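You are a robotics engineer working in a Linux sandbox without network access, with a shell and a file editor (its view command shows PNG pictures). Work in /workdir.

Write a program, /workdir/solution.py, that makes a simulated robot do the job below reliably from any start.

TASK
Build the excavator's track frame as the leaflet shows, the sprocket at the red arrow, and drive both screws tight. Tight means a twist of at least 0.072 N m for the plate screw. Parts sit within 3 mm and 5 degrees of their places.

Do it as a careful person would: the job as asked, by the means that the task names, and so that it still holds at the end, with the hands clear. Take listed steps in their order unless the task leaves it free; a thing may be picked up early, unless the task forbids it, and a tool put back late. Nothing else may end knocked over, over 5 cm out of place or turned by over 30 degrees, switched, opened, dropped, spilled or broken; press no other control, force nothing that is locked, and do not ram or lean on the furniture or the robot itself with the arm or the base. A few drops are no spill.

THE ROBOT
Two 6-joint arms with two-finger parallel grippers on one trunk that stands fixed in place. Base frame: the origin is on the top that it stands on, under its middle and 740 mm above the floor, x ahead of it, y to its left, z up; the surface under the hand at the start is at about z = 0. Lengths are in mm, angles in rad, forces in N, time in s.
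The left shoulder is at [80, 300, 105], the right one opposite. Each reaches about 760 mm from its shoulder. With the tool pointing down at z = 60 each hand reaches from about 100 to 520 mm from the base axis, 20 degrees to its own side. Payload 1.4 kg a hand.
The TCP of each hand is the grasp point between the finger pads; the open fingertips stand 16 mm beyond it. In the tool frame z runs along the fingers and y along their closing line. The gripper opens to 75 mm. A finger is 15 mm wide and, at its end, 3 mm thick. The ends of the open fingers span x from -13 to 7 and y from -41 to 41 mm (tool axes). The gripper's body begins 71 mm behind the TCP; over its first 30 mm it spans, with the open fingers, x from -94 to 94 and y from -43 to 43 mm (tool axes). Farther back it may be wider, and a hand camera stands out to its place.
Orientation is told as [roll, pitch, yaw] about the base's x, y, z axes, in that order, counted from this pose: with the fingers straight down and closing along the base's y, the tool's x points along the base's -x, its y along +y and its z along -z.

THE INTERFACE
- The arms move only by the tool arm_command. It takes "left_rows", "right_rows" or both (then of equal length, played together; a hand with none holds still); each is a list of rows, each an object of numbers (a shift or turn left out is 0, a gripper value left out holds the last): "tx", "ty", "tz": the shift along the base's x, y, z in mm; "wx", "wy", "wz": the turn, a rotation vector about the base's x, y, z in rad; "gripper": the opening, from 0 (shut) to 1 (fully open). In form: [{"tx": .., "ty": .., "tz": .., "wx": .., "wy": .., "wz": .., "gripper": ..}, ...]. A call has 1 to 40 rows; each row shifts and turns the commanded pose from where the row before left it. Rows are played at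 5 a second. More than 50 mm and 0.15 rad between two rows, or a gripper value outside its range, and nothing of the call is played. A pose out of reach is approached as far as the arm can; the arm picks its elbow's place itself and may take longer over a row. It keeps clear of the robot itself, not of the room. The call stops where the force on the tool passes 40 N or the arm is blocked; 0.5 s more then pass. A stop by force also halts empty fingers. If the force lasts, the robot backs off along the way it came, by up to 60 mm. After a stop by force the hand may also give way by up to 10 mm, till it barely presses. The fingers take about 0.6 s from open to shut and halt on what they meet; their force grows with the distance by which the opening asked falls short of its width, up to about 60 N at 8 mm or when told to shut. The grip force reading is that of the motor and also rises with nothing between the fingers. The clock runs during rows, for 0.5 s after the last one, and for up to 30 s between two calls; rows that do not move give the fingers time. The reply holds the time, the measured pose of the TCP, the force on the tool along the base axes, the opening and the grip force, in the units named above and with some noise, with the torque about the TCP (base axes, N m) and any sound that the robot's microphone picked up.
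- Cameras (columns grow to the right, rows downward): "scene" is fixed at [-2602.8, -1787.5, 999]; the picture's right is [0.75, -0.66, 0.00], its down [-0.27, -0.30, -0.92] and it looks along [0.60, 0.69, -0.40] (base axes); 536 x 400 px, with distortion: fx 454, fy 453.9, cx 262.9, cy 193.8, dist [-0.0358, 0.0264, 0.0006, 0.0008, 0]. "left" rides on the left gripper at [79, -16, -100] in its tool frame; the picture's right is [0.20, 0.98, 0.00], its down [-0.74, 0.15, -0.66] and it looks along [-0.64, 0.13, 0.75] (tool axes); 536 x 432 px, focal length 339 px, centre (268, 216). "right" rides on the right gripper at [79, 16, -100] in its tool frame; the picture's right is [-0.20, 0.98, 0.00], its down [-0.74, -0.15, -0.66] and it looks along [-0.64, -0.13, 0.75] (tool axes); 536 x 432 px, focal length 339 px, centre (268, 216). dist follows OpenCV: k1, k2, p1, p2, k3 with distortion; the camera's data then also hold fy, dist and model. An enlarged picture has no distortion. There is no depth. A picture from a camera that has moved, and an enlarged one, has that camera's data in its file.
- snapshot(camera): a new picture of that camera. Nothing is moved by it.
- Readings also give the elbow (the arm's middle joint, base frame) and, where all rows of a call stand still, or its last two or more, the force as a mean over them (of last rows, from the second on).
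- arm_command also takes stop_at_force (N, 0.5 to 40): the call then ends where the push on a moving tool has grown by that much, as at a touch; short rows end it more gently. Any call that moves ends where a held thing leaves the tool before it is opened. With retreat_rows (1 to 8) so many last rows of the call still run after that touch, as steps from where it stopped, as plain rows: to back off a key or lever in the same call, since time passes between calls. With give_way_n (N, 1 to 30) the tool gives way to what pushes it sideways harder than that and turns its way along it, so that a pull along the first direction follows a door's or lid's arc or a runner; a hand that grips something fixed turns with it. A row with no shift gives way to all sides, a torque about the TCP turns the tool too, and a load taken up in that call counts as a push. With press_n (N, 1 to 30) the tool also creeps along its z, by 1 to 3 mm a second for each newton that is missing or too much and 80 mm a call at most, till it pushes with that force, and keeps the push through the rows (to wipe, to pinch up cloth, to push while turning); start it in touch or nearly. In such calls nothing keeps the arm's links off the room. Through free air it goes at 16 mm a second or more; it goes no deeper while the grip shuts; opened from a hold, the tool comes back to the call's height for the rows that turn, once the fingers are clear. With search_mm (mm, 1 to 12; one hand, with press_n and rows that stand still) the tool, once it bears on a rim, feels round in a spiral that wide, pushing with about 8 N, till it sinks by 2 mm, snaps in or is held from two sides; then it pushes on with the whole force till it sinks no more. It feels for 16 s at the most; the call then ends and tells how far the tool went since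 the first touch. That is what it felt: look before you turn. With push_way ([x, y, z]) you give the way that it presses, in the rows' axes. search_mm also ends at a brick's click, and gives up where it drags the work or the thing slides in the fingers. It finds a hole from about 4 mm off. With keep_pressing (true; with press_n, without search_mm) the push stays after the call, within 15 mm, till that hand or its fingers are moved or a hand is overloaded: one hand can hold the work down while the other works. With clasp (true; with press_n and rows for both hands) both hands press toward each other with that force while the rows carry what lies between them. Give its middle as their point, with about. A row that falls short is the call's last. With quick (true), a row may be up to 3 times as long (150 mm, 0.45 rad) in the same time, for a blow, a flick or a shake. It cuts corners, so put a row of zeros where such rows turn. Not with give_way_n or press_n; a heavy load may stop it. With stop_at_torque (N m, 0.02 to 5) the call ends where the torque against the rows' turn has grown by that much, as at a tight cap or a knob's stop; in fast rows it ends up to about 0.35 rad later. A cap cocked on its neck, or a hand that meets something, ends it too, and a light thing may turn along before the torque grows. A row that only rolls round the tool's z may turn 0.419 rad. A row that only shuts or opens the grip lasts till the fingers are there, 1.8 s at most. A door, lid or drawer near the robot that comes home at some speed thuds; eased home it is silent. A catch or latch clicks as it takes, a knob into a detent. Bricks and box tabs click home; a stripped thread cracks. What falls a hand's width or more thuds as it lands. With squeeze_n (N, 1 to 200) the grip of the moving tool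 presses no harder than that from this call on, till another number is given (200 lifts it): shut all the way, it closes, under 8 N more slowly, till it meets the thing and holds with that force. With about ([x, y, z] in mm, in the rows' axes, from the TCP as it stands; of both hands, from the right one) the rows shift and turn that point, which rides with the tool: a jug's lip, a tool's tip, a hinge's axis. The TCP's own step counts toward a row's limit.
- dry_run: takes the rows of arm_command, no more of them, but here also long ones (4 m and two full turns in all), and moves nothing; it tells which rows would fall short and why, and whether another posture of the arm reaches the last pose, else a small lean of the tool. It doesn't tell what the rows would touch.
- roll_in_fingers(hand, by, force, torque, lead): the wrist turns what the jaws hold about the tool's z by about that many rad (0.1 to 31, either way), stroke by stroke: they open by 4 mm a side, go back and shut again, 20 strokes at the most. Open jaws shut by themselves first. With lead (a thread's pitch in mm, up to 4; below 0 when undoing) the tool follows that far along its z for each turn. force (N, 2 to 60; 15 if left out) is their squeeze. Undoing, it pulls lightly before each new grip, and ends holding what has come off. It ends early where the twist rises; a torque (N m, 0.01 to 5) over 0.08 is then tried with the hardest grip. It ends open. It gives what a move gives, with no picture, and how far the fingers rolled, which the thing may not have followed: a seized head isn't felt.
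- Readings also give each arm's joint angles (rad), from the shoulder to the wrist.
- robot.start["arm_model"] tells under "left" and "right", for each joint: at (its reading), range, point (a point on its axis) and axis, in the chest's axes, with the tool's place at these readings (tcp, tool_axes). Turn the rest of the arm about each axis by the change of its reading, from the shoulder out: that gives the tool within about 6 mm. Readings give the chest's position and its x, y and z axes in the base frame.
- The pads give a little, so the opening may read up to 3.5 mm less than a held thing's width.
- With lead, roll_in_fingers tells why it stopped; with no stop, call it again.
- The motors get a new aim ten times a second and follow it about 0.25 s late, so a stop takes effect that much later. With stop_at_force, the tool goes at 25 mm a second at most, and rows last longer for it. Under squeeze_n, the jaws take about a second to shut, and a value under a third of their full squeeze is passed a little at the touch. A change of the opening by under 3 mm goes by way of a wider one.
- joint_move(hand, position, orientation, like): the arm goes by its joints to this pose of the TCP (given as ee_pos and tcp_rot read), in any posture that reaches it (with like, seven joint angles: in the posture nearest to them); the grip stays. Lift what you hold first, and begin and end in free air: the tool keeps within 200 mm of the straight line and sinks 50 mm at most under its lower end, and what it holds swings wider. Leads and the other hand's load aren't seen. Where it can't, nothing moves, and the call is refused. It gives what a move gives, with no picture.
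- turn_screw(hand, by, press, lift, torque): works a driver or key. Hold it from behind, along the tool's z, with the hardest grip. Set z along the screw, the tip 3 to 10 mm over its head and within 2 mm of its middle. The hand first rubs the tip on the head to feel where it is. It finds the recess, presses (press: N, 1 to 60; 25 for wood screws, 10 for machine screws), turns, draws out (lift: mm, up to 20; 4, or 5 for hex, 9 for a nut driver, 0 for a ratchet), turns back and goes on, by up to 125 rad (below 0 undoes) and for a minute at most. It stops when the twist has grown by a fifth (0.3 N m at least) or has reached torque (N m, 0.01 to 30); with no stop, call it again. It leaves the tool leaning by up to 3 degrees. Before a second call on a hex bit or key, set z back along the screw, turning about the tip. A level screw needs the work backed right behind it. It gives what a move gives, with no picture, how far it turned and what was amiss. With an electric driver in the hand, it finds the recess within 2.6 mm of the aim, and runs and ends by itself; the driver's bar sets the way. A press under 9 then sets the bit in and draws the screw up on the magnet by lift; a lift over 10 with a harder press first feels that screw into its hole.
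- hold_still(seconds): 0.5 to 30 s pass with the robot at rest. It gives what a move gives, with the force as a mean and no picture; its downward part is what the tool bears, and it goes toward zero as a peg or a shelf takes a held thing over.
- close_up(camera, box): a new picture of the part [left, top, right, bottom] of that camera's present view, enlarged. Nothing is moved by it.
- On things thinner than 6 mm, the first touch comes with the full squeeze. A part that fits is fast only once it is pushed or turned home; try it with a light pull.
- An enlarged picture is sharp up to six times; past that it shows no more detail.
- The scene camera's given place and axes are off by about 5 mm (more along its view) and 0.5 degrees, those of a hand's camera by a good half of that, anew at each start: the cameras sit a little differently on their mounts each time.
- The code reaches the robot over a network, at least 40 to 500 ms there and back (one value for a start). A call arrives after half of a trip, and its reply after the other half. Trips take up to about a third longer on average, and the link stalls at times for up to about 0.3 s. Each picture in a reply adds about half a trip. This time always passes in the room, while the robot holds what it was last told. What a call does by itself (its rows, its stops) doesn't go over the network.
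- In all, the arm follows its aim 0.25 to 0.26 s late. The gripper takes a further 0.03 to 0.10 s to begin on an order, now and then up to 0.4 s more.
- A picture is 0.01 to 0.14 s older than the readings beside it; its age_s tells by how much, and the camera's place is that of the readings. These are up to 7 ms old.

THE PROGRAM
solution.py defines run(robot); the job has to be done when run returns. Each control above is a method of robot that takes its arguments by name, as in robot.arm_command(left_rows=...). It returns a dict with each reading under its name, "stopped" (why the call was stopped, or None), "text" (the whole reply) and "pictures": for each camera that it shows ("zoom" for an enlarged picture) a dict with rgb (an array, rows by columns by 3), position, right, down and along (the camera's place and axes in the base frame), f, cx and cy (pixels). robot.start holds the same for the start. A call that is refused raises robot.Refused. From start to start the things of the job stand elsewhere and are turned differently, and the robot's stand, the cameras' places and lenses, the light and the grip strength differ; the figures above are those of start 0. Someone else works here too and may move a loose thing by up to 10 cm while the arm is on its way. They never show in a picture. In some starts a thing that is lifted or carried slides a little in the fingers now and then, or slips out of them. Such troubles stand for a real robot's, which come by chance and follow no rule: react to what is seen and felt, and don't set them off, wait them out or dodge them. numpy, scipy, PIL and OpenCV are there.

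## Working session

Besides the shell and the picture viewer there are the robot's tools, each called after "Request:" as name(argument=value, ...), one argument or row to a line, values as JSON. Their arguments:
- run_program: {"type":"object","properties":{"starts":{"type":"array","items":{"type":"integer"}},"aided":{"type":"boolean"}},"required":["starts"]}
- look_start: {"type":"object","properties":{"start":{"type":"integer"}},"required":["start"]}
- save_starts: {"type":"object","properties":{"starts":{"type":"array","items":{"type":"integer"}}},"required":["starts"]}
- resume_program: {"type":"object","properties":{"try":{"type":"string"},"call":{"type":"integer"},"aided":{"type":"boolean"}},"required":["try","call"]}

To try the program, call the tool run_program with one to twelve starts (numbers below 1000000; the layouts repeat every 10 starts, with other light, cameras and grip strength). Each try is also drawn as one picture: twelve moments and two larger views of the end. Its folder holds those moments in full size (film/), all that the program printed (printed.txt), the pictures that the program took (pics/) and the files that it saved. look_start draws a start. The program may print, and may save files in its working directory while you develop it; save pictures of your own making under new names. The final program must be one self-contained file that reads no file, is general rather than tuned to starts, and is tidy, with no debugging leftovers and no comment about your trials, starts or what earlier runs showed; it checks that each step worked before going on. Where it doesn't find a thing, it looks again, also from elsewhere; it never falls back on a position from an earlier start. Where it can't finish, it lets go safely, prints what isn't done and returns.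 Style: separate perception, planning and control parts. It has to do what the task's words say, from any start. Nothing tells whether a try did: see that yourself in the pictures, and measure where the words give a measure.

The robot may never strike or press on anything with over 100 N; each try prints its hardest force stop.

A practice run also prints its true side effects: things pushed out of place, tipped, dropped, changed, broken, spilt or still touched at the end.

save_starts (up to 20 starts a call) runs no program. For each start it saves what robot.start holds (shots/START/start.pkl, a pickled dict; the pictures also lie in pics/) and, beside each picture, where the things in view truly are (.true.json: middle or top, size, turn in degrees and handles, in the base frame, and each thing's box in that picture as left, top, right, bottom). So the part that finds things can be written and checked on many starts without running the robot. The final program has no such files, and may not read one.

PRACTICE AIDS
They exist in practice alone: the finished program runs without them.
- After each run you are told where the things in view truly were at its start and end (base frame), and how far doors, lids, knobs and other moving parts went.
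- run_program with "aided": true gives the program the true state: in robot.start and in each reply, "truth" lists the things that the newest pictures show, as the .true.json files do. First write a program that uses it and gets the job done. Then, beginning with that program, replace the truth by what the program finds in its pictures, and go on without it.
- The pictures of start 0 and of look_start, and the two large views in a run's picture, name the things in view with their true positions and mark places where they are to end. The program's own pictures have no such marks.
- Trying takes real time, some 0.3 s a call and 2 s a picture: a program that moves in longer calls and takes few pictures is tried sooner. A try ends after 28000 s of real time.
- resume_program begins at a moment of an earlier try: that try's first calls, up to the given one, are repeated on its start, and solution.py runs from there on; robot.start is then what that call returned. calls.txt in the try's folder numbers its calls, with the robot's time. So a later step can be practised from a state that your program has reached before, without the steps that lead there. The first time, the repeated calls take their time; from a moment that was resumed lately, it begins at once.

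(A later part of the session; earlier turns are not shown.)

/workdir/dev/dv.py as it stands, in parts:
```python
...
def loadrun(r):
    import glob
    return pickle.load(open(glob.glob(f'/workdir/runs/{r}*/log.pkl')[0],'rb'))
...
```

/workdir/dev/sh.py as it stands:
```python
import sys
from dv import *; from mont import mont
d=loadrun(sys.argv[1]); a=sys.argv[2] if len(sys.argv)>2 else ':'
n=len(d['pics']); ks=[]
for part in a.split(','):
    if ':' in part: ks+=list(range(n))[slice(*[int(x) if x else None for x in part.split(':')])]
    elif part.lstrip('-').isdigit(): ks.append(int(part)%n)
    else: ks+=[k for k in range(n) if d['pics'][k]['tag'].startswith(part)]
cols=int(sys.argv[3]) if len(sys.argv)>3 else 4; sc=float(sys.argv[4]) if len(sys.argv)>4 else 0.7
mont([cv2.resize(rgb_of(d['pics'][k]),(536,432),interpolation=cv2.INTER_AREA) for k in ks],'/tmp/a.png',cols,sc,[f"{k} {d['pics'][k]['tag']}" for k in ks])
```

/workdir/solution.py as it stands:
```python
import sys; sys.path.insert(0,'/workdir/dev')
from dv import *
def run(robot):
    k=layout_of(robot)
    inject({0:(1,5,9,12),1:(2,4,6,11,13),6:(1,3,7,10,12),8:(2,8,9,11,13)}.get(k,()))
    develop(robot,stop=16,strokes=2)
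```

```bash
cd /workdir; grep -B14 -A14 "550.0 stopped" runs/038_start15/printed.txt | cut -c1-170; cd dev; python - <<'E'
from dv import *
d=loadrun('038_start15')
for t in d['trace']:
    if 538<t['t']<553: print(t['t'],t['pic'],t['by'][:6].ljust(6),'cmd',t['cmd'][:3].round(1),'did',t['did'][:3].round(1),'pt',t['pt'].round(1),'F',t['F'],t['op'])
E
grep -B12 -A3 "isn't down on its seat" ../runs/038_start19/printed.txt | cut -c1-150
```

```text
[117]    fit_lying track frame [  33.9 -122.4    0.6] lean 0.2 yaw 175.0 share 0.93 n 68
    lower left 0.2 miss [-0.3  0.3 -0.2] F 0.1
    lower left -0.1 miss [-0.   0.4  0.1] F 3.6
[118]    fit_on_pin axle bush off [-0.8 -0.7  1.1] lean 0.6 share 0.77 n 118
== 3 fitting part 3 (drive sprocket) call 514 sim 495.7 real 576
    route direct 21 right [131.  26.  10.] lies False pick q [ 1.31  0.47  1.64  1.1   1.54 -0.01] gap 23 merit 21+21 tilt 0.00 put q [ 0.99 -0.03  2.22  1.01  1.55 -0.03
[119]    fit_lying drive sprocket [131.1  28.2  -0.6] lean 0.2 yaw -3.0 share 0.93 n 177
[120]    fit_lying drive sprocket [130.5  28.8  -0.3] lean 0.2 yaw -3.0 share 0.90 n 160
    lower left 0.3 miss [ 0.   0.6 -0.3] F 2.8
    grip opening 23.4
[121]    fit_held drive sprocket moved [ 0.6 -0.3 -2. ] lean 0.5 share 0.91 n 127
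[122]    fit_lying track frame [  32.8 -122.9   -0.4] lean 0.4 yaw 175.4 share 0.94 n 167
[123]    fit_held drive sprocket moved [-0.  0.  0.] lean 0.8 share 0.90 n 126
[124]    fit_lying track frame [  33.1 -122.3   -0.2] lean 0.7 yaw 175.2 share 0.86 n 146
  ! right 550.0 stopped in row 1 (right hand): the force on the tool passed its limit at 46 N (the readings are from after the stop); the commanded pose is now the measur
Setback in fitting part 3 (drive sprocket): the right arm stopped: stopped in row 1 (right hand): the force on the tool passed its limit at 46 N (the readings are from af
[125]    find_again [  34.3 -123.1    0. ] lean 0.0 yaw 174.6
[126]    find_again [262.8 -61.4  13.6] lean 0.7 yaw -93.2
[127]    fit_held drive sprocket moved [ 0.   0.  -0.1] lean 0.2 share 0.94 n 131
[128]    fit_lying track frame [  32.4 -123.2    0.1] lean 0.2 yaw 174.8 share 0.93 n 108
[129]    fit_held drive sprocket moved [0. 0. 0.] lean 0.3 share 0.91 n 128
[130]    fit_lying track frame [  33.2 -122.9    0.6] lean 0.4 yaw 174.7 share 0.96 n 128
    lower left 0.3 miss [-0.1  0.6 -0.3] F -0.9
    lower left -0.1 miss [0.1 0.3 0.1] F 1.2
[131]    fit_on_pin drive sprocket off [-0.7 -0.4  0.3] lean 0.2 share 0.93 n 174
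== 4 fitting part 4 (idler wheel) call 625 sim 595.4 real 740
    route direct 10 right [ 157. -280.    9.] lies False pick q [0.04 0.17 2.3  1.2  1.51 0.12] gap 8 merit 10+12 tilt 0.45 put q [ 2.61  0.26  2.1   1.12  1.91 -0.84] ga
[132]    fit_lying idler wheel [ 156.3 -279.3   -0.9] lean 0.3 yaw 0.2 share 0.81 n 130
[133]    fit_lying idler wheel [ 156.6 -278.9   -0.5] lean 0.1 yaw 0.2 share 0.89 n 142
538.5 125 lower  cmd [0.4 0.9 0. ] did [-0.8 -0.   0.5] pt [ 153.6 -132.1   25.9] F [ 2.   1.9 24.6] 23.4
539.3 125 lower  cmd [0.9 0.9 0. ] did [0.2 1.  0.4] pt [ 154.1 -131.2   26.2] F [ 1.2  1.8 23.6] 23.4
540.1 125 lower  cmd [0.7 0.3 0. ] did [ 0.5 -0.2 -0. ] pt [ 154.6 -131.5   26.2] F [-0.1  1.5 23.9] 23.4
540.9 125 lower  cmd [0.3 0.4 0. ] did [0. 0. 0.] pt [ 154.6 -131.5   26.2] F [ 0.1  2.1 23.5] 23.4
541.7 125 lower  cmd [0.3 0.4 0. ] did [0.9 0.6 0.6] pt [ 155.4 -130.7   26.8] F [ 0.9  3.3 21.3] 23.4
542.5 125 lower  cmd [-0.3 -0.  -1.5] did [-1.6 -1.5 -1.4] pt [ 153.8 -132.3   25.5] F [ 2.4  3.8 24.7] 23.4
543.3 125 lower  cmd [0.8 1.1 0. ] did [0.3 1.1 0.3] pt [ 154.1 -131.2   25.8] F [ 0.9  1.  23.9] 23.4
544.1 125 lower  cmd [0.6 0.3 0. ] did [0.3 0.5 0.5] pt [ 154.3 -130.8   26.3] F [ 0.6  0.8 23.6] 23.4
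544.9 125 lower  cmd [ 0.4 -0.   0. ] did [-0.1 -1.1 -0.4] pt [ 154.3 -131.9   25.8] F [ 1.6  2.1 25.2] 23.4
545.9 125 lower  cmd [ 0.5  0.7 -1.5] did [-0.4 -0.5 -0.7] pt [ 153.9 -132.4   25.1] F [ 0.9  1.5 25.6] 23.4
546.7 125 lower  cmd [ 0.8  1.1 -1.5] did [ 0.1 -0.2 -1.1] pt [ 153.8 -132.7   24.1] F [ 1.3  2.  27.5] 23.4
547.5 125 lower  cmd [ 0.8  1.2 -1.5] did [-0.4 -0.  -0.8] pt [ 153.5 -132.8   23.3] F [ 1.7  4.  29.7] 23.4
548.3 125 lower  cmd [ 1.   1.3 -1.5] did [-0.2 -0.  -0.2] pt [ 153.3 -132.7   23.1] F [ 0.3  1.3 31.7] 23.4
549.1 125 lower  cmd [ 1.2  1.3 -1.4] did [-0.1 -0.  -0.1] pt [ 153.2 -132.6   23. ] F [ 0.1  1.6 37. ] 23.4
550.0 125 lower  cmd [ 1.3  1.3 -1.3] did [-0.  -1.3  4. ] pt [ 153.2 -134.1   27. ] F [-0.1 -0.2 17.1] 23.4
    route direct 21 right [117.  23.  10.] lies False pick q [1.37 0.44 1.65 1.05 1.59 0.21] gap 22 merit 21+21 tilt 0.00 put q [ 0.3   0.33  1.79  1.
[71]    fit_lying drive sprocket [116.1  22.8   0.1] lean 0.2 yaw 6.8 share 0.89 n 170
[72]    fit_lying drive sprocket [117.1  22.9   0.3] lean 0.1 yaw 6.6 share 0.94 n 164
    lower left 0.1 miss [-0.4 -0.2 -0.1] F 0.7
    grip opening 23.4
[73]    fit_held drive sprocket moved [ 0.  -0.1 -0.2] lean 0.2 share 0.96 n 137
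[74]    fit_lying track frame [ 271.7 -118.6   -0.8] lean 0.5 yaw 124.8 share 0.86 n 151
[75]    fit_held drive sprocket moved [-0. -0.  0.] lean 0.5 share 0.98 n 140
[76]    fit_lying track frame [ 271.4 -117.6   -0.5] lean 0.7 yaw 125.0 share 0.88 n 139
    lower left -2.4 miss [0.4 0.4 2.4] F -1.1
    lower left 0.4 miss [ 0.1  0.2 -0.4] F 9.3
[77]    fit_on_pin drive sprocket off [-0.4 -0.5  2.6] lean 0.3 share 0.92 n 167
Setback in fitting part 3 (drive sprocket): the drive sprocket isn't down on its seat
[78]    find_again [ 271.6 -118.8    0. ] lean 0.0 yaw 124.7
[79]    find_again [370.5   7.1  13.9] lean 0.1 yaw -47.3
    route direct 20 right [ 343. -217.   19.] lies False pick q [0.23 0.31 1.82 1.03 1.6  0.45] gap 20 merit 20+20 tilt 0.00 put q [0.23 0.31 1.83 1.0
```

```bash
cd /workdir/dev; python - <<'E'
from dv import *
d=loadrun('038_start15')
for t in d['trace']:
    if 522<t['t']<539 or 578<t['t']<592: print(t['t'],t['pic'],t['by'][:6].ljust(6),'cmd',t['cmd'][:3].round(1),'did',t['did'][:3].round(1),'pt',t['pt'].round(1),'F',t['F'])
E
python sh.py 038_start15 123,124,129,130 2 1.0
```

```text
522.3 123 settle cmd [-0.2 -0.4 -0.3] did [-0.1 -1.  -1. ] pt [ 154.9 -131.1   29.3] F [ 0.5  1.4 -0.4]
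523.6 125 settle cmd [ 0.2 -0.3 -0.4] did [ 0.  -0.9  0.1] pt [ 154.9 -131.2   29.3] F [ 0.   1.7 -0.5]
524.4 125 settle cmd [ 0.2  0.3 -0.5] did [ 0.1  0.9 -0.8] pt [ 154.9 -130.4   28.5] F [ 0.5  0.1 -0.3]
525.2 125 settle cmd [ 0.1 -0.2 -0.1] did [-0.4 -0.5 -0.2] pt [ 154.5 -131.    28.3] F [1.5 2.2 1.1]
526.0 125 settle cmd [0.4 0.1 0. ] did [-0.   0.2 -0.1] pt [ 154.5 -130.8   28.2] F [-0.1 -1.  -0.8]
526.9 125 settle cmd [ 0.4 -0.   0.1] did [ 0.3 -0.1 -0.3] pt [ 154.9 -130.7   27.9] F [2.4 3.1 0.6]
527.9 125 settle cmd [0.2 0.1 0.3] did [0.5 0.4 0.3] pt [ 155.3 -130.4   28.2] F [-2.2 -3.  -2.3]
528.8 125 settle cmd [-0.1 -0.2  0.1] did [0.1 0.2 0.4] pt [ 155.4 -130.2   28.7] F [-1.7 -2.8 -1.9]
529.6 125 settle cmd [-0.2 -0.3 -0.2] did [-0. -0. -0.] pt [ 155.4 -130.2   28.7] F [-1.  -2.  -2.1]
530.5 125 lower  cmd [-0.3 -0.4 -1.5] did [-0.1 -0.3 -0.5] pt [ 155.3 -130.5   28.2] F [1.6 3.3 4.3]
531.3 125 lower  cmd [-0.2 -0.2 -1.5] did [-0.   0.2 -0.6] pt [ 155.3 -130.2   27.6] F [0.6 0.9 7. ]
532.1 125 lower  cmd [-0.2 -0.3 -1.5] did [ 0.  -0.4 -0.2] pt [ 155.4 -130.7   27.4] F [ 3.1  2.8 10.6]
532.9 125 lower  cmd [-0.2 -0.  -1.5] did [ 0.2 -0.1 -0.4] pt [ 155.4 -130.7   27. ] F [ 1.4  4.8 18.1]
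533.7 125 lower  cmd [-0.3 -0.  -1.5] did [-1.  -1.1 -1. ] pt [ 154.4 -131.8   25.9] F [ 1.6  3.7 21.8]
534.5 125 lower  cmd [0.4 0.7 0. ] did [0.2 1.  0.8] pt [ 154.7 -130.9   26.7] F [ 2.3  0.6 21.4]
535.3 125 lower  cmd [ 0.2  0.1 -1.5] did [-0.4 -1.1 -1.3] pt [ 154.2 -132.1   25.5] F [ 2.4  1.7 23.5]
536.1 125 lower  cmd [0.6 0.9 0. ] did [-0.2 -0.1  0.2] pt [ 154.1 -132.1   25.6] F [ 0.9  1.9 23.3]
536.9 125 lower  cmd [0.7 0.9 0. ] did [0.8 0.1 0.2] pt [ 154.8 -132.1   25.9] F [-1.   2.5 22.9]
537.7 125 lower  cmd [0.1 0.9 0. ] did [-0.4 -0.1 -0.5] pt [ 154.4 -132.3   25.4] F [ 1.3  1.  24.1]
538.5 125 lower  cmd [0.4 0.9 0. ] did [-0.8 -0.   0.5] pt [ 153.6 -132.1   25.9] F [ 2.   1.9 24.6]
578.8 131 settle cmd [ 0.4 -0.4 -0.5] did [-0.1 -0.4 -0.1] pt [ 154.3 -131.9   30.6] F [ 2.8  2.  -0.5]
579.6 131 settle cmd [ 0.5 -0.2 -0.5] did [ 1.  -0.5 -0.4] pt [ 155.2 -132.4   30.2] F [-0.9  0.7 -0.3]
580.4 131 settle cmd [-0.1  0.1 -0.2] did [-0.9  0.6 -0.9] pt [ 154.2 -132.    29.3] F [-2.6 -3.5 -3. ]
581.4 131 settle cmd [ 0.5 -0.2  0.2] did [ 0.1 -0.2 -0.4] pt [ 154.3 -132.1   28.9] F [ 1.6  2.4 -0.5]
582.2 131 settle cmd [ 0.4 -0.1  0.5] did [0.5 0.1 0.3] pt [ 154.9 -132.    29.3] F [-1.6 -1.7 -3. ]
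583.0 131 settle cmd [ 0.1 -0.2  0.3] did [ 0.1 -0.   0.4] pt [ 155.  -132.    29.7] F [ 1.4  1.8 -1. ]
583.8 131 lower  cmd [-0.  -0.2 -1.5] did [ 0.1 -0.4 -0.9] pt [ 155.2 -132.4   28.8] F [ 0.8  1.  -0.2]
584.6 131 lower  cmd [-0.1  0.1 -1.5] did [-0.2 -0.2 -0.9] pt [ 154.9 -132.6   27.9] F [1.8 2.7 0.2]
585.4 131 lower  cmd [ 0.   0.2 -1.5] did [-0.4 -0.1 -1.5] pt [ 154.6 -132.7   26.4] F [-0.2  1.   0.3]
586.2 131 lower  cmd [ 0.3  0.3 -1.5] did [ 0.4  0.6 -1.2] pt [ 155.  -132.    25.2] F [-0.3  0.   1.3]
587.0 131 lower  cmd [ 0.  -0.1 -1.5] did [-0.1 -0.1 -1. ] pt [ 154.9 -132.1   24.2] F [ 1.6  1.6 -0.5]
587.8 131 lower  cmd [ 0.1 -0.1 -1.1] did [ 0.3 -0.7 -1.1] pt [ 155.2 -132.9   23.1] F [-1.4 -0.8 -0.9]
588.6 131 lower  cmd [-0.3  0.3 -5. ] did [ 0.2  0.8 -5.6] pt [ 155.4 -132.1   17.5] F [ 0.5 -0.1  0.3]
589.4 131 lower  cmd [-0.4 -0.2 -5. ] did [-0.4 -0.6 -4.6] pt [ 154.9 -132.6   12.9] F [ 0.1 -0.3  1.3]
590.2 131 lower  cmd [-0.   0.3 -3.7] did [-0.5  1.1 -3.7] pt [ 154.4 -131.6    9.2] F [ 0.3 -0.6  0.5]
591.0 131 lower  cmd [ 0.3 -0.4 -0.8] did [ 0.5 -0.9 -1. ] pt [ 154.9 -132.5    8.2] F [1.4 2.9 1.2]
```

View /tmp/a.png

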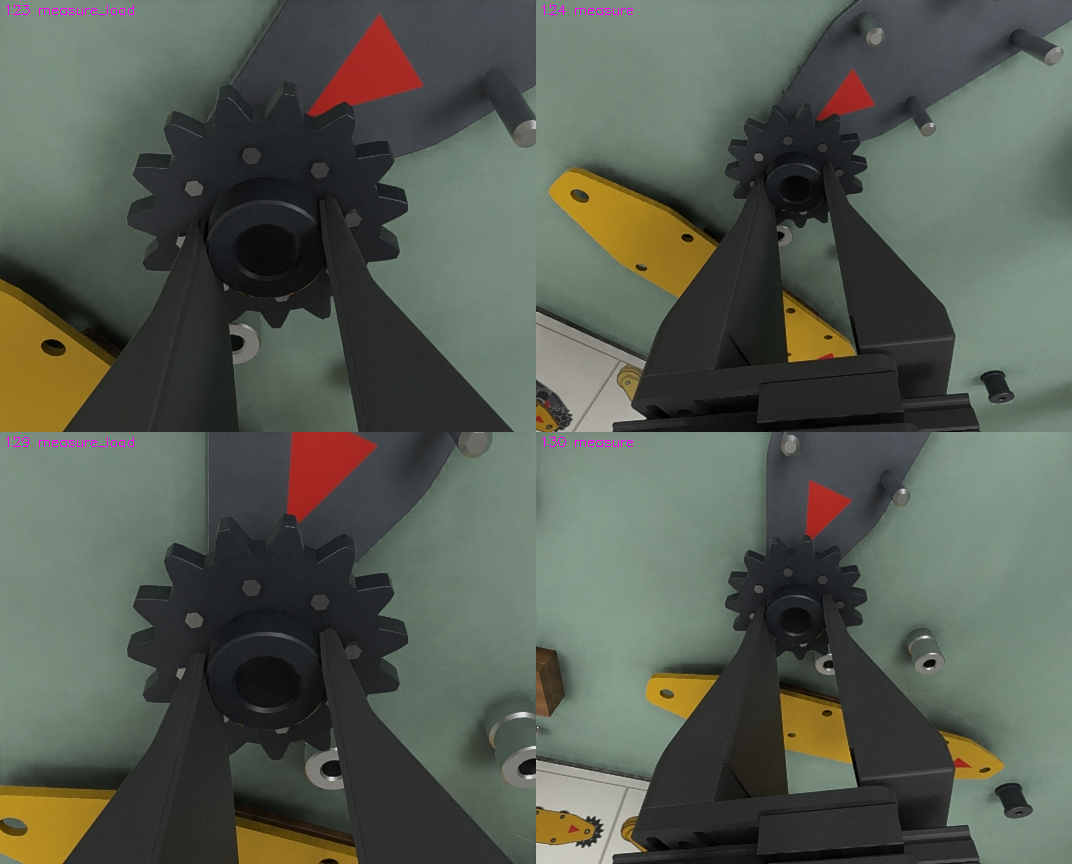

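```bash
cd /workdir; ls; ls src dev runs | head -150; wc -l src/*.py; cat dev/build.py
```

```text
dev
pics
runs
shots
solution.py
src
start0
dev:
__pycache__
arm20.pkl
ba.py
build.py
built.py
cal20.pkl
conv7.py
dv.py
dv_old.py
errm.py
errm2.py
geo.py
geo1.pkl
geo2.pkl
geo2.py
geo3.py
kin.py
lay.py
layouts.pkl
lib0.py
mont.py
poses0.pkl
poses3.pkl
s7.pkl
self.pkl
sh.py
src_old
src_v2
src_v3
src_v4
sv.py
t1.py
t10.py
t11.py
t12.py
t13.py
t14.py
t15.py
t16.py
t17.py
t2.py
t20.py
t21.py
t22.py
t23.py
t24.py
t25.py
t3.py
t4.py
t5.py
t6.py
t7.py
t8.py
t9.py
t_sag.py
t_tr.py
truecam.py
vis0.py

runs:
002_start1
003_start0
004_start0
005_start1
005_start2
005_start3
005_start4
005_start5
005_start6
005_start7
005_start8
005_start9
006_start10
007_start20
007_start7
008_start20
009_start20
010_start20
011_start20
012_start20
013_start20
014_start20
015_start20
016_start20
017_start20
018_start20
019_start20
020_start20
021_start20
022_start20
023_start20
024_start20
026_start20
027_start13
027_start15
028_start5
029_start5
030_start5
031_start11
031_start12
031_start20
032_start13
032_start14
032_start15
032_start16
032_start17
032_start18
032_start19
033_start15
034_start15
035_start19
036_start13
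036_start14
036_start15
036_start17
036_start19
037_start15
038_start10
038_start11
038_start15
038_start16
038_start18
038_start19

src:
__pycache__
a_geometry.py
b_shapes.py
c_arm.py
d_fit.py
e_scene.py
f_plan.py
g_hand.py
h_bench.py
i_job.py
   132 src/a_geometry.py
   288 src/b_shapes.py
   148 src/c_arm.py
   275 src/d_fit.py
   208 src/e_scene.py
   350 src/f_plan.py
   231 src/g_hand.py
   230 src/h_bench.py
   487 src/i_job.py
  2349 total
import glob,re,sys
out=[]
for f in sorted(glob.glob('/workdir/src/[a-z]_*.py')):
    s=re.sub(r'^from [a-z]_\w+ import \*\n','',open(f).read(),flags=re.M)
    out.append(s.strip('\n')+'\n')
open('/workdir/dev/built.py','w').write('\n\n'.join(out))
if len(sys.argv)>1: open('/workdir/solution.py','w').write('\n\n'.join(out))
```

```bash
cd /workdir; cat src/a_geometry.py src/b_shapes.py src/c_arm.py
```

```text
"""Builds the excavator's track frame as its leaflet shows and drives both screws tight.

Parts of this file: geometry, the known shapes, the arm model, perception, planning, control, the job.
Lengths are in mm and angles in rad.  A pose is a 4 x 4 matrix.
"""
import itertools
import re
from contextlib import suppress
from dataclasses import dataclass
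from functools import cache, cached_property, partial

import cv2
import numpy as np
from scipy.spatial import ConvexHull
from scipy.spatial.transform import Rotation

# ======================================================================================================
# Geometry
# ======================================================================================================

UP = np.array([0.0, 0.0, 1.0])
FINGERS_DOWN = np.diag([-1.0, 1.0, -1.0])


def unit(v):
    return v / np.maximum(np.linalg.norm(v, axis=-1, keepdims=True), 1e-12)


def norm(v):
    return float(np.linalg.norm(v))


def wrap(angle):
    return (angle + np.pi) % (2 * np.pi) - np.pi


def cross(a, b):
    return np.array([a[1] * b[2] - a[2] * b[1], a[2] * b[0] - a[0] * b[2], a[0] * b[1] - a[1] * b[0]])


def turn(vector):
    """The rotation matrix of a rotation vector."""
    x, y, z = vector
    angle = (x * x + y * y + z * z) ** 0.5
    if angle < 1e-12:
        return np.eye(3)
    k = np.array([[0, -z, y], [z, 0, -x], [-y, x, 0]]) / angle
    return np.eye(3) + np.sin(angle) * k + (1 - np.cos(angle)) * k @ k


def turn_of(matrix):
    """The rotation vector of a rotation matrix."""
    return Rotation.from_matrix(matrix[:3, :3]).as_rotvec()


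def turn_between(a, b):
    """The least rotation that takes direction a to direction b."""
    axis = cross(a, b)
    return turn(unit(axis) * np.arctan2(norm(axis), np.dot(a, b)))


def pose(position=(0, 0, 0), rotation=None):
    result = np.eye(4)
    result[:3, 3] = position
    if rotation is not None:
        result[:3, :3] = rotation
    return result


def flat_pose(x, y, yaw=0.0, z=0.0):
    return pose((x, y, z), turn((0, 0, yaw)))


def inverse(p):
    return pose(-p[:3, :3].T @ p[:3, 3], p[:3, :3].T)


def apply(p, points):
    return np.asarray(points, float) @ p[:3, :3].T + p[:3, 3]


def shifted(p, shift):
    return pose(p[:3, 3] + shift, p[:3, :3])


def turned_about(point, rotation):
    return pose(point - rotation @ point, rotation)


def nudged(p, step):
    """The pose shifted by step[:3] and turned about its own origin by step[3:]."""
    return pose(p[:3, 3] + step[:3], turn(step[3:]) @ p[:3, :3])


def difference(a, b):
    """The step that nudges pose b onto pose a."""
    return np.concatenate([a[:3, 3] - b[:3, 3], turn_of(a[:3, :3] @ b[:3, :3].T)])


def yaw_of(p):
    return float(np.arctan2(p[1, 0], p[0, 0]))


def lean_of(p):
    return float(np.arccos(np.clip(p[2, 2], -1, 1)))


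def heading(angle):
    return np.array([np.cos(angle), np.sin(angle), 0.0])


def hand_rotation(yaw, tilt=0.0):
    """Fingers down and closing level, the camera facing along yaw, the tips swung forward by tilt."""
    return turn((0, 0, yaw)) @ turn((0, -tilt, 0)) @ FINGERS_DOWN


def hand_yaw(tool):
    return float(np.arctan2(-tool[0, 1], tool[1, 1]))


def levelled(p, z):
    return flat_pose(*p[:2, 3], yaw_of(p), z)


def upright(part, point, axis=UP):
    """The part's pose with its foot at the point, turned as little as possible to stand along the axis."""
    return pose(point, turn_between(part[:3, 2], axis) @ part[:3, :3])


def at_distance(p, eye, distance):
    """The pose slid along the line of sight until it is that far from the eye."""
    return pose(eye + distance * unit(p[:3, 3] - eye), p[:3, :3])
from a_geometry import *
# ======================================================================================================
# The known shapes: the edges that a camera sees of each, and the solids with which it hides other things
# ======================================================================================================


def line_edge(a, b, count, inset=0.0):
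    """Points along a straight edge, each with its tangent: rows of six numbers."""
    a, b = np.array(a, float), np.array(b, float)
    along = unit(b - a)
    steps = inset + (norm(b - a) - 2 * inset) * (np.arange(count) + 0.5) / count
    return np.hstack([a + steps[:, None] * along, np.tile(along, (count, 1))])


def circle_edge(x, y, z, radius, count):
    angle = 2 * np.pi * (np.arange(count) + 0.5) / count
    c, s, zero = np.cos(angle), np.sin(angle), np.zeros(count)
    return np.column_stack([x + radius * c, y + radius * s, z + zero, -s, c, zero])


@dataclass
class Cylinder:
    radius: float
    bottom: float
    top: float
    x: float = 0.0
    y: float = 0.0

    @property
    def hull(self):
        return np.vstack([circle_edge(self.x, self.y, z, self.radius, 16)[:, :3] for z in (self.bottom, self.top)])

    def hides(self, points, eye, margin):
        rays = eye - points
        rise = np.where(np.abs(rays[:, 2]) < 1e-6, 1e-6, rays[:, 2])
        ends = (np.array([[self.bottom - margin], [self.top + margin]]) - points[:, 2]) / rise
        first, last = np.maximum(ends.min(0), 0), np.minimum(ends.max(0), 1)
        offset = points[:, :2] - (self.x, self.y)
        nearest = -(offset * rays[:, :2]).sum(1) / np.maximum((rays[:, :2] ** 2).sum(1), 1e-9)
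        closest = offset + rays[:, :2] * np.clip(nearest, first, np.maximum(first, last))[:, None]
        return (first < last) & (np.linalg.norm(closest, axis=1) < self.radius + margin)


class Convex:
    def __init__(self, corners):
        self.corners = np.array(corners, float)
        self.planes = np.unique(ConvexHull(self.corners).equations.round(6), axis=0)

    @classmethod
    def box(cls, xs, ys, zs):
        return cls(list(itertools.product(xs, ys, zs)))

    def distance(self, points):
        """A lower bound of the distance from the solid; negative inside."""
        return (points @ self.planes[:, :3].T + self.planes[:, 3]).max(-1)

    def hides(self, points, eye, margin):
        start = points @ self.planes[:, :3].T + self.planes[:, 3] - margin
        slope = (eye - points) @ self.planes[:, :3].T
        crossing = -start / np.where(np.abs(slope) < 1e-9, 1e-9, slope)
        first = np.where(slope < -1e-9, crossing, 0).max(1)
        last = np.where(slope > -1e-9, crossing, 1).min(1)
        return np.maximum(first, 0) < np.minimum(last, 1)


def unhidden(edges, eye, solids, margin):
    seen = np.ones(len(edges), bool)
    for solid in solids:
        seen &= ~solid.hides(edges[:, :3], eye, margin)
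    return seen


def prism_edges(sides, bottom, top, eye, spacing, inset):
    """The silhouette of upright walls, each given by its two corners in counterclockwise order."""
    edges = []
    for a, b in sides:
        facing = np.dot(eye[:2] - a, (b[1] - a[1], a[0] - b[0])) > 0
        z = bottom if facing else top
        edges.append(line_edge((*a, z), (*b, z), int(norm(b - a) / spacing) + 1, inset))
    return edges


class Turned:
    """A part made on a lathe, standing on its z axis.

    steps are its stacked cylinders and marks further circles on its top; held with the fingertips at grip_level
    it is grip_width wide.  Fallen over, it rests on the two rims (radius, z) of rests_on; let go with a lean
    of up to safe_lean, it rights itself.
    """
    turns = (0.0,)

    def __init__(self, name, steps, marks, grip_level, grip_width, rests_on=None):
        self.name, self.marks, self.rests_on = name, marks, rests_on
        self.grip_level, self.grip_width = grip_level, grip_width
        self.solids = [Cylinder(*step) for step in steps]
        self.radius = max(solid.radius for solid in self.solids)
        self.height = max(z for _, z in marks)
        self.safe_lean = 0.3 if self.solids[0].radius > 5 else 0.0

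    @property
    def hull(self):
        return Cylinder(self.radius, 0, self.height).hull

    @property
    def lying(self):
        """Its pose when it has fallen over along x, or None for a part that doesn't stay so."""
        if self.rests_on is None:
            return None
        (low_radius, low), (high_radius, high) = self.rests_on
        rotation = turn((0, np.arctan2(high - low, high_radius - low_radius), 0))
        return pose(-(rotation @ (low_radius, 0, low))[2] * UP, rotation)

    def round_edges(self, eye, solids):
        edges = [circle_edge(0, 0, z, radius, 24) for radius, z in self.marks]
        radii = [0] + [solid.radius for solid in solids] + [0]
        for below, solid, above in zip(radii, solids, radii[2:]):
            count = 36 if solid.radius < 20 else 56
            edges += [circle_edge(0, 0, z, solid.radius, count)
                      for z, neighbour in ((solid.bottom, below), (solid.top, above)) if neighbour < solid.radius]
            graze = np.arccos(min(1.0, solid.radius / max(norm(eye[:2]), 1e-6)))
            for side in (-graze, graze):
                foot = heading(np.arctan2(eye[1], eye[0]) + side) * solid.radius
                edges.append(line_edge(foot + solid.bottom * UP, foot + solid.top * UP,
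                                       int(round(solid.top - solid.bottom)) // 2 + 1))
        return edges

    def edges(self, eye):
        edges = np.vstack(self.round_edges(eye, self.solids))
        return edges[unhidden(edges, eye, self.solids, -0.08)]


class Sprocket(Turned):
    turns = np.radians(np.arange(-12, 12, 2.4))
    tooth = np.array([(23.5, -3.4), (29, -1.1), (29, 1.1), (23.5, 3.4)])

    def __init__(self):
        super().__init__("drive sprocket", [(23, 5, 11), (12, 11, 19.5)], [(6.95, 20), (6.25, 19.3)], 14, 24)
        self.radius = 29.0
        teeth = [self.tooth @ turn(UP * angle)[:2, :2] for angle in np.radians(np.arange(0, 360, 24))]
        self.sides = [side for tooth in teeth for side in zip(tooth, tooth[1:])]

    def edges(self, eye):
        edges = np.vstack(self.round_edges(eye, self.solids[1:]) + prism_edges(self.sides, 5, 10.8, eye, 2.5, 0.3))
        return edges[unhidden(edges, eye, self.solids, -0.08)]


BUSH = Turned("axle bush", [(9.5, 0, 3), (6, 3, 22.2)], [(4.75, 23), (4.2, 22.45)], 9, 12, [(9.5, 3), (6, 22.2)])
TRACK_ROLLER = Turned("track roller", [(12, 0.4, 2.9), (10.2, 2.9, 20), (12, 20, 22.5)], [(4, 23), (3.3, 22.3)],
                      10, 24, [(12, 0.4), (12, 22.5)])
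CARRIER_ROLLER = Turned("carrier roller", [(8, 0.4, 8), (7, 8, 15), (8, 15, 22.5)], [(7.5, 23), (4, 23), (3.3, 22.3)],
                        10, 16, [(8, 0.4), (8, 22.5)])
IDLER = Turned("idler wheel", [(24, 0.4, 7), (26.5, 7, 13), (24, 13, 19.6)], [(6.95, 20), (6.25, 19.3)], 4, 53)
SPROCKET = Sprocket()
SCREW = Turned("plate screw", [(2.5, 0.5, 12), (4.6, 12, 14.8)], [(3.7, 15.7), (2.9, 15.7)], 9.5, 9,
               [(2.5, 0.5), (4.6, 12)])
PARTS = [BUSH, TRACK_ROLLER, CARRIER_ROLLER, IDLER, SPROCKET, SCREW]

OUTLINE = np.array([(-88, -28), (88, -28), (134, -13), (134, 9), (80, 28), (-80, 28), (-134, 9), (-134, -13)], float)
ARROW = np.array([(-111, -2), (-83.5, -12), (-83.5, 8)])
AXLES = [(-122, -2), (122, -2)]
TRACK_PINS = [(-69, -21), (-23, -21), (23, -21), (69, -21)]
CARRIER_PINS = [(-70, 21), (70, 21)]
POSTS = [(-30, 10), (36, 10)]
REST_LEVEL, BLOCK_LEVEL, PLATE_WIDTH = 14.0, 12.0, 56.0
SCREW_LENGTH, SCREW_PITCH, SCREW_TRAVEL = 12.0, 0.8, 5.0
SHEET, FLANGE, POST_TOP, PIN_TOP, AXLE_TOP, PLATE_THICKNESS = 5.0, 3.0, 29.0, 33.2, 36.0, 4.0


def sheet_rim(spacing):
    """Points around the outline of frame and side plate."""
    corners = np.column_stack([OUTLINE, np.zeros(len(OUTLINE))])
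    return np.vstack([line_edge(a, b, int(norm(b - a) / spacing) + 1)[:, :3] for a, b in zip(corners, np.roll(corners, -1, 0))])


def sheet_edges(eye, bottom, top, face):
    """The outline that frame and side plate share, and the red arrow on the face of both."""
    edges = prism_edges(zip(OUTLINE, np.roll(OUTLINE, -1, 0)), bottom, top, eye, 3.5, 5)
    return edges + [line_edge((*a, face), (*b, face), 10, 2.5) for a, b in zip(ARROW, np.roll(ARROW, -1, 0))]


def sheet_hull(top):
    return np.array([(*corner, z) for corner in OUTLINE for z in (0, top)])


class Frame:
    """The track frame, with the parts on it that hide some of its edges."""
    name, radius = "track frame", 134.0
    pins = ([Cylinder(4.0, SHEET, 34.7, *at) for at in AXLES]
            + [Cylinder(2.95, SHEET, 31.95, *at) for at in TRACK_PINS + CARRIER_PINS]
            + [Cylinder(4.9, SHEET, 28.5, *at) for at in POSTS])

    def __init__(self, seats=()):
        self.parts = [Cylinder(seat.shape.radius, seat.level, seat.level + seat.shape.height, *seat.at) for seat in seats]
        self.solids = self.pins + self.parts
        self.hull = np.vstack([sheet_hull(SHEET)] + [solid.hull for solid in self.solids])

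    def edges(self, eye):
        sheet = np.vstack(sheet_edges(eye, 0.7, 4.7, SHEET))
        tops = np.vstack([circle_edge(pin.x, pin.y, pin.top, pin.radius, 14) for pin in self.pins]
                         + [circle_edge(*at, 28.5, 2.2, 10) for at in POSTS])
        return np.vstack([sheet[unhidden(sheet, eye, self.solids, 1.0)], tops[unhidden(tops, eye, self.parts, 0.3)]])


class Plate:
    name, radius = "side plate", 134.0
    hull = sheet_hull(PLATE_THICKNESS)
    solids = [Convex(hull)]
    holes = [(at, 4.3) for at in AXLES] + [(at, 3.4) for at in TRACK_PINS + CARRIER_PINS] + [(at, 2.8) for at in POSTS]

    def edges(self, eye):
        rims = [circle_edge(*at, PLATE_THICKNESS, radius, 14) for at, radius in self.holes]
        return np.vstack(sheet_edges(eye, 0, PLATE_THICKNESS, PLATE_THICKNESS) + rims)


class ArmFoot:
    """The sheet by which an arm is fixed to the table, with the arm's base on it."""
    radius = 100.0

    def edges(self, eye):
        sides = [line_edge((x, -90, 3), (x, 90, 3), 40) for x in (-35, 35)]
        ends = [line_edge((-25, y, 3), (25, y, 3), 14) for y in (-100, 100)]
        holes = [circle_edge(x, y, 3, 3.3, 8) for x in (-20, 20) for y in (-90, -50, 50, 90)]
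        edges = np.vstack(sides + ends + holes)
        return edges[unhidden(edges, eye, [Cylinder(42, 0, 140)], 0)]


class Fingertips:
    """The outline of the ends of both fingers when they are fully open, in the tool's frame."""
    lines = [((5, 0, 15.8), (-5.5, 0, 16), 5), ((-6, 0, 15.3), (-15, 0, 6), 8), ((5, 0, 15.6), (5, 1, 15.6), 1),
             ((5, 1.3, 16.2), (5, 2.3, 16.2), 2), ((5, 3.1, 14.8), (5, 7.5, -9), 16)]

    def edges(self, eye):
        return np.vstack([line_edge(*(np.add(end, (0, FULL_OPENING / 2, 0)) * (1, side, 1) for end in (a, b)), count)
                          for side in (-1, 1) for a, b, count in self.lines])


FRAME, PLATE, ARM_FOOT, FINGERTIPS = Frame(), Plate(), ArmFoot(), Fingertips()
FULL_OPENING = 75.0


@dataclass(eq=False)
class Seat:
    """Where on the frame a part belongs, and the levels of the pin's top and of the tightest place that it goes over."""
    shape: Turned
    at: tuple
    level: float
    pin_top: float
    entry: float

    @property
    def pose(self):
        return flat_pose(*self.at, z=self.level)


@dataclass(eq=False)
class Thing:
    shape: object
    pose: np.ndarray

    @property
    def hull(self):
        return apply(self.pose, self.shape.hull)

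    @property
    def middle(self):
        return self.hull.mean(0)

    @property
    def lies(self):
        """Whether it has fallen over."""
        return lean_of(self.pose) > 0.7


# In the leaflet's order; the first axle is the one at the red arrow.
SEATS = ([Seat(BUSH, at, SHEET, AXLE_TOP, AXLE_TOP) for at in AXLES]
         + [Seat(shape, at, SHEET + FLANGE, AXLE_TOP, SHEET + BUSH.height) for shape, at in zip((SPROCKET, IDLER), AXLES)]
         + [Seat(TRACK_ROLLER, at, SHEET, PIN_TOP, PIN_TOP) for at in TRACK_PINS]
         + [Seat(CARRIER_ROLLER, at, SHEET, PIN_TOP, PIN_TOP) for at in CARRIER_PINS])


@cache
def gripper_solids(opening):
    """Both fingers, each in two pieces, and the gripper's body, in the tool's frame."""
    sections = [(16.5, -5.5, 5, 3), (6, -15, 6, 4.7), (-10, -22, 6, 8), (-58, -44, 6, 34)]
    fingers = [Convex([(x, side * (opening / 2 + y), z) for z, back, front, thick in piece
                       for x in (back, front) for y in (0, thick)])
               for side in (-1, 1) for piece in (sections[:3], sections[2:])]
    return fingers + [Convex.box((-75, 6), (-90, 90), (-100, -56))]
from a_geometry import *
# ======================================================================================================
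# The arm model
# ======================================================================================================

JOINTS = [0, 1, 3, 4, 5, 6]
FINGERTIP = np.array([0.0, 0.0, 16.0])


def read_tool(reply, side):
    angles = reply[side + "_tcp_rot"]
    return pose(reply[side + "_ee_pos"], Rotation.from_euler("xyz", angles).as_matrix() @ FINGERS_DOWN)


def read_joints(reply, side):
    return np.array(reply[side + "_joint angles"])[JOINTS]


def read_camera(picture):
    axes = np.array([picture["right"], picture["down"], picture["along"]]).T
    return pose(picture["position"], Rotation.from_matrix(axes).as_matrix())


@dataclass
class Posture:
    """A point on and the direction of each joint's axis, and the torque that the arm's weight puts on it."""
    points: np.ndarray
    axes: np.ndarray
    torques: np.ndarray

    @property
    def leans(self):
        """To which side of its slack each joint is pressed, from -1 to 1."""
        return np.tanh(8 * self.torques)


class ArmModel:
    """An arm's kinematics, and what is known of the errors between its motor readings and where it really is.

    leeway is a function that asks the robot how much room it leaves the tool between two sets of joint readings;
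    failed holds the joint readings of grasps that did not work out.
    """

    OFFSET, GIVE, SLACK = slice(0, 6), slice(6, 12), slice(12, 18)
    BASE_TURN, BASE_SHIFT, TOOL_SHIFT, CAMERA_TURN = slice(18, 21), slice(21, 24), slice(24, 27), slice(27, 30)
    ERROR_SPREAD = np.r_[np.radians([2, 1.5, 1.5, 2.5, 2.5, 2.5]), np.radians([0.01, 0.06, 0.08, 0.3, 0.6, 0.8]),
                         np.radians([0.01, 0.1, 0.1, 0.15, 0.15, 0.15]), np.radians([0.5, 1.5, 0.01]), 8, 8, 0.7,
                         [1.5] * 3, [0.006] * 3]
    USUAL_ERRORS = np.r_[np.zeros(6), np.radians([0, 0.06, 0.06, 0.45, 0.8, 0]), np.zeros(18)]

    def __init__(self, start, side, leeway=None):
        self.leeway, self.failed = leeway, []
        model = start["arm_model"][side]
        chest = pose(start["chest position"], np.array(start["chest axes"]).T)
        self.rest = np.array(model["at"])[JOINTS]
        self.low, self.high = np.array(model["range"])[JOINTS].T
        self.points = apply(chest, model["point"])[JOINTS]
        self.axes = unit(np.array(model["axis"])[JOINTS] @ chest[:3, :3].T)
        self.rest_tool = chest @ pose(model["tcp"], Rotation.from_matrix(np.array(model["tool_axes"]).T).as_matrix())
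        self.base = self.points[0] * [1, 1, 0]
        self.sense = np.sign(self.axes[0, 2])
        self.given_mount = inverse(read_tool(start, side)) @ read_camera(start["pictures"][side])
        self.mount = self.given_mount
        self.errors = self.USUAL_ERRORS
        self.certainty = np.diag(1 / self.ERROR_SPREAD ** 2)

    def forward(self, q):
        """The tool's pose as it is read at these joint readings, and the joints' points and axes."""
        rotation, shift = np.eye(3), np.zeros(3)
        points, axes = np.empty((6, 3)), np.empty((6, 3))
        for i in range(6):
            points[i], axes[i] = rotation @ self.points[i] + shift, rotation @ self.axes[i]
            rotation = rotation @ turn(self.axes[i] * (q[i] - self.rest[i]))
            shift = points[i] - rotation @ self.points[i]
        return pose(shift, rotation) @ self.rest_tool, points, axes

    def posture(self, q):
        tool, points, axes = self.forward(q)
        masses = np.array([(points[1] + points[2]) / 2, (points[2] + points[3]) / 2, points[4],
                           apply(tool, (-30, 0, -110))])
        weights = np.array([13.7, 9.8, 7.8, 8.8]) / 1000
        carried = np.array([1, 2, 4, 5]) >= np.arange(6)[:, None]
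        arms = masses - points[:, None]
        moments = arms[..., 0] * axes[:, None, 1] - arms[..., 1] * axes[:, None, 0]
        return Posture(points, axes, (moments * carried) @ weights)

    def base_error(self):
        return shifted(turned_about(self.points[0], turn(self.errors[self.BASE_TURN])), self.errors[self.BASE_SHIFT])

    def joint_errors(self, posture):
        return self.errors[self.OFFSET] + self.errors[self.GIVE] * posture.torques + self.errors[self.SLACK] * posture.leans

    def bend(self, posture):
        motion = self.base_error()
        for point, axis, angle in zip(posture.points, posture.axes, self.joint_errors(posture)):
            motion = motion @ turned_about(point, turn(axis * angle))
        return motion

    def real(self, posture, reading):
        """Where the tool is when it is read so."""
        return self.bend(posture) @ reading @ pose(self.errors[self.TOOL_SHIFT])

    def reading(self, posture, tool):
        """How the tool is read when it is there."""
        return inverse(self.bend(posture)) @ tool @ pose(-self.errors[self.TOOL_SHIFT])

    def real_at(self, q):
        return self.real(self.posture(q), self.forward(q)[0])

    @property
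    def camera_on_tool(self):
        return turned_about(FINGERTIP, turn(self.errors[self.CAMERA_TURN])) @ self.mount

    def sensitivity(self, posture, tool, point):
        """How each error shifts and turns a thing that the camera sees at this point."""
        def about(centres, axes):
            return np.hstack([np.cross(axes, point - centres), axes])

        joints = about(posture.points, posture.axes)
        return np.vstack([joints, joints * posture.torques[:, None], joints * posture.leans[:, None],
                          about(self.points[0], np.eye(3)), np.eye(3, 6), tool[:3, :3].T @ np.eye(3, 6),
                          about(apply(tool, FINGERTIP), tool[:3, :3].T)]).T

    def azimuth(self, point):
        return float(np.arctan2(point[1] - self.base[1], point[0] - self.base[0]))

    def radius(self, point):
        return norm(np.asarray(point)[:2] - self.base[:2])

    def solve(self, tool, near=None, margin=0.03):
        """The joint readings that really put the tool there, or None where it is out of reach."""
        tool = inverse(self.base_error()) @ tool @ pose(-self.errors[self.TOOL_SHIFT])
        if near is None:
            azimuth = self.azimuth(apply(tool, (-43, 0, -166)))
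            roll = wrap(azimuth - hand_yaw(tool))
            near = np.array([self.sense * azimuth, 0.4, 1.6, 1.0, np.pi / 2, self.sense * roll])
        q = np.array(near, float)
        weights = np.array([1, 1, 1, 200, 200, 200])
        for _ in range(20):
            now, points, axes = self.forward(q)
            miss = difference(tool, now) * weights
            if norm(miss) < 0.05:
                q = q - self.joint_errors(self.posture(q))
                return q if np.all((q > self.low + margin) & (q < self.high - margin)) else None
            jacobian = np.vstack([np.cross(axes, now[:3, 3] - points).T, 200 * axes.T])
            step = np.linalg.solve(jacobian.T @ jacobian + np.eye(6), jacobian.T @ miss)
            q = np.clip(q + step * min(1, 0.6 / np.abs(step).max()), self.low - 0.3, self.high + 0.3)
        return None
```

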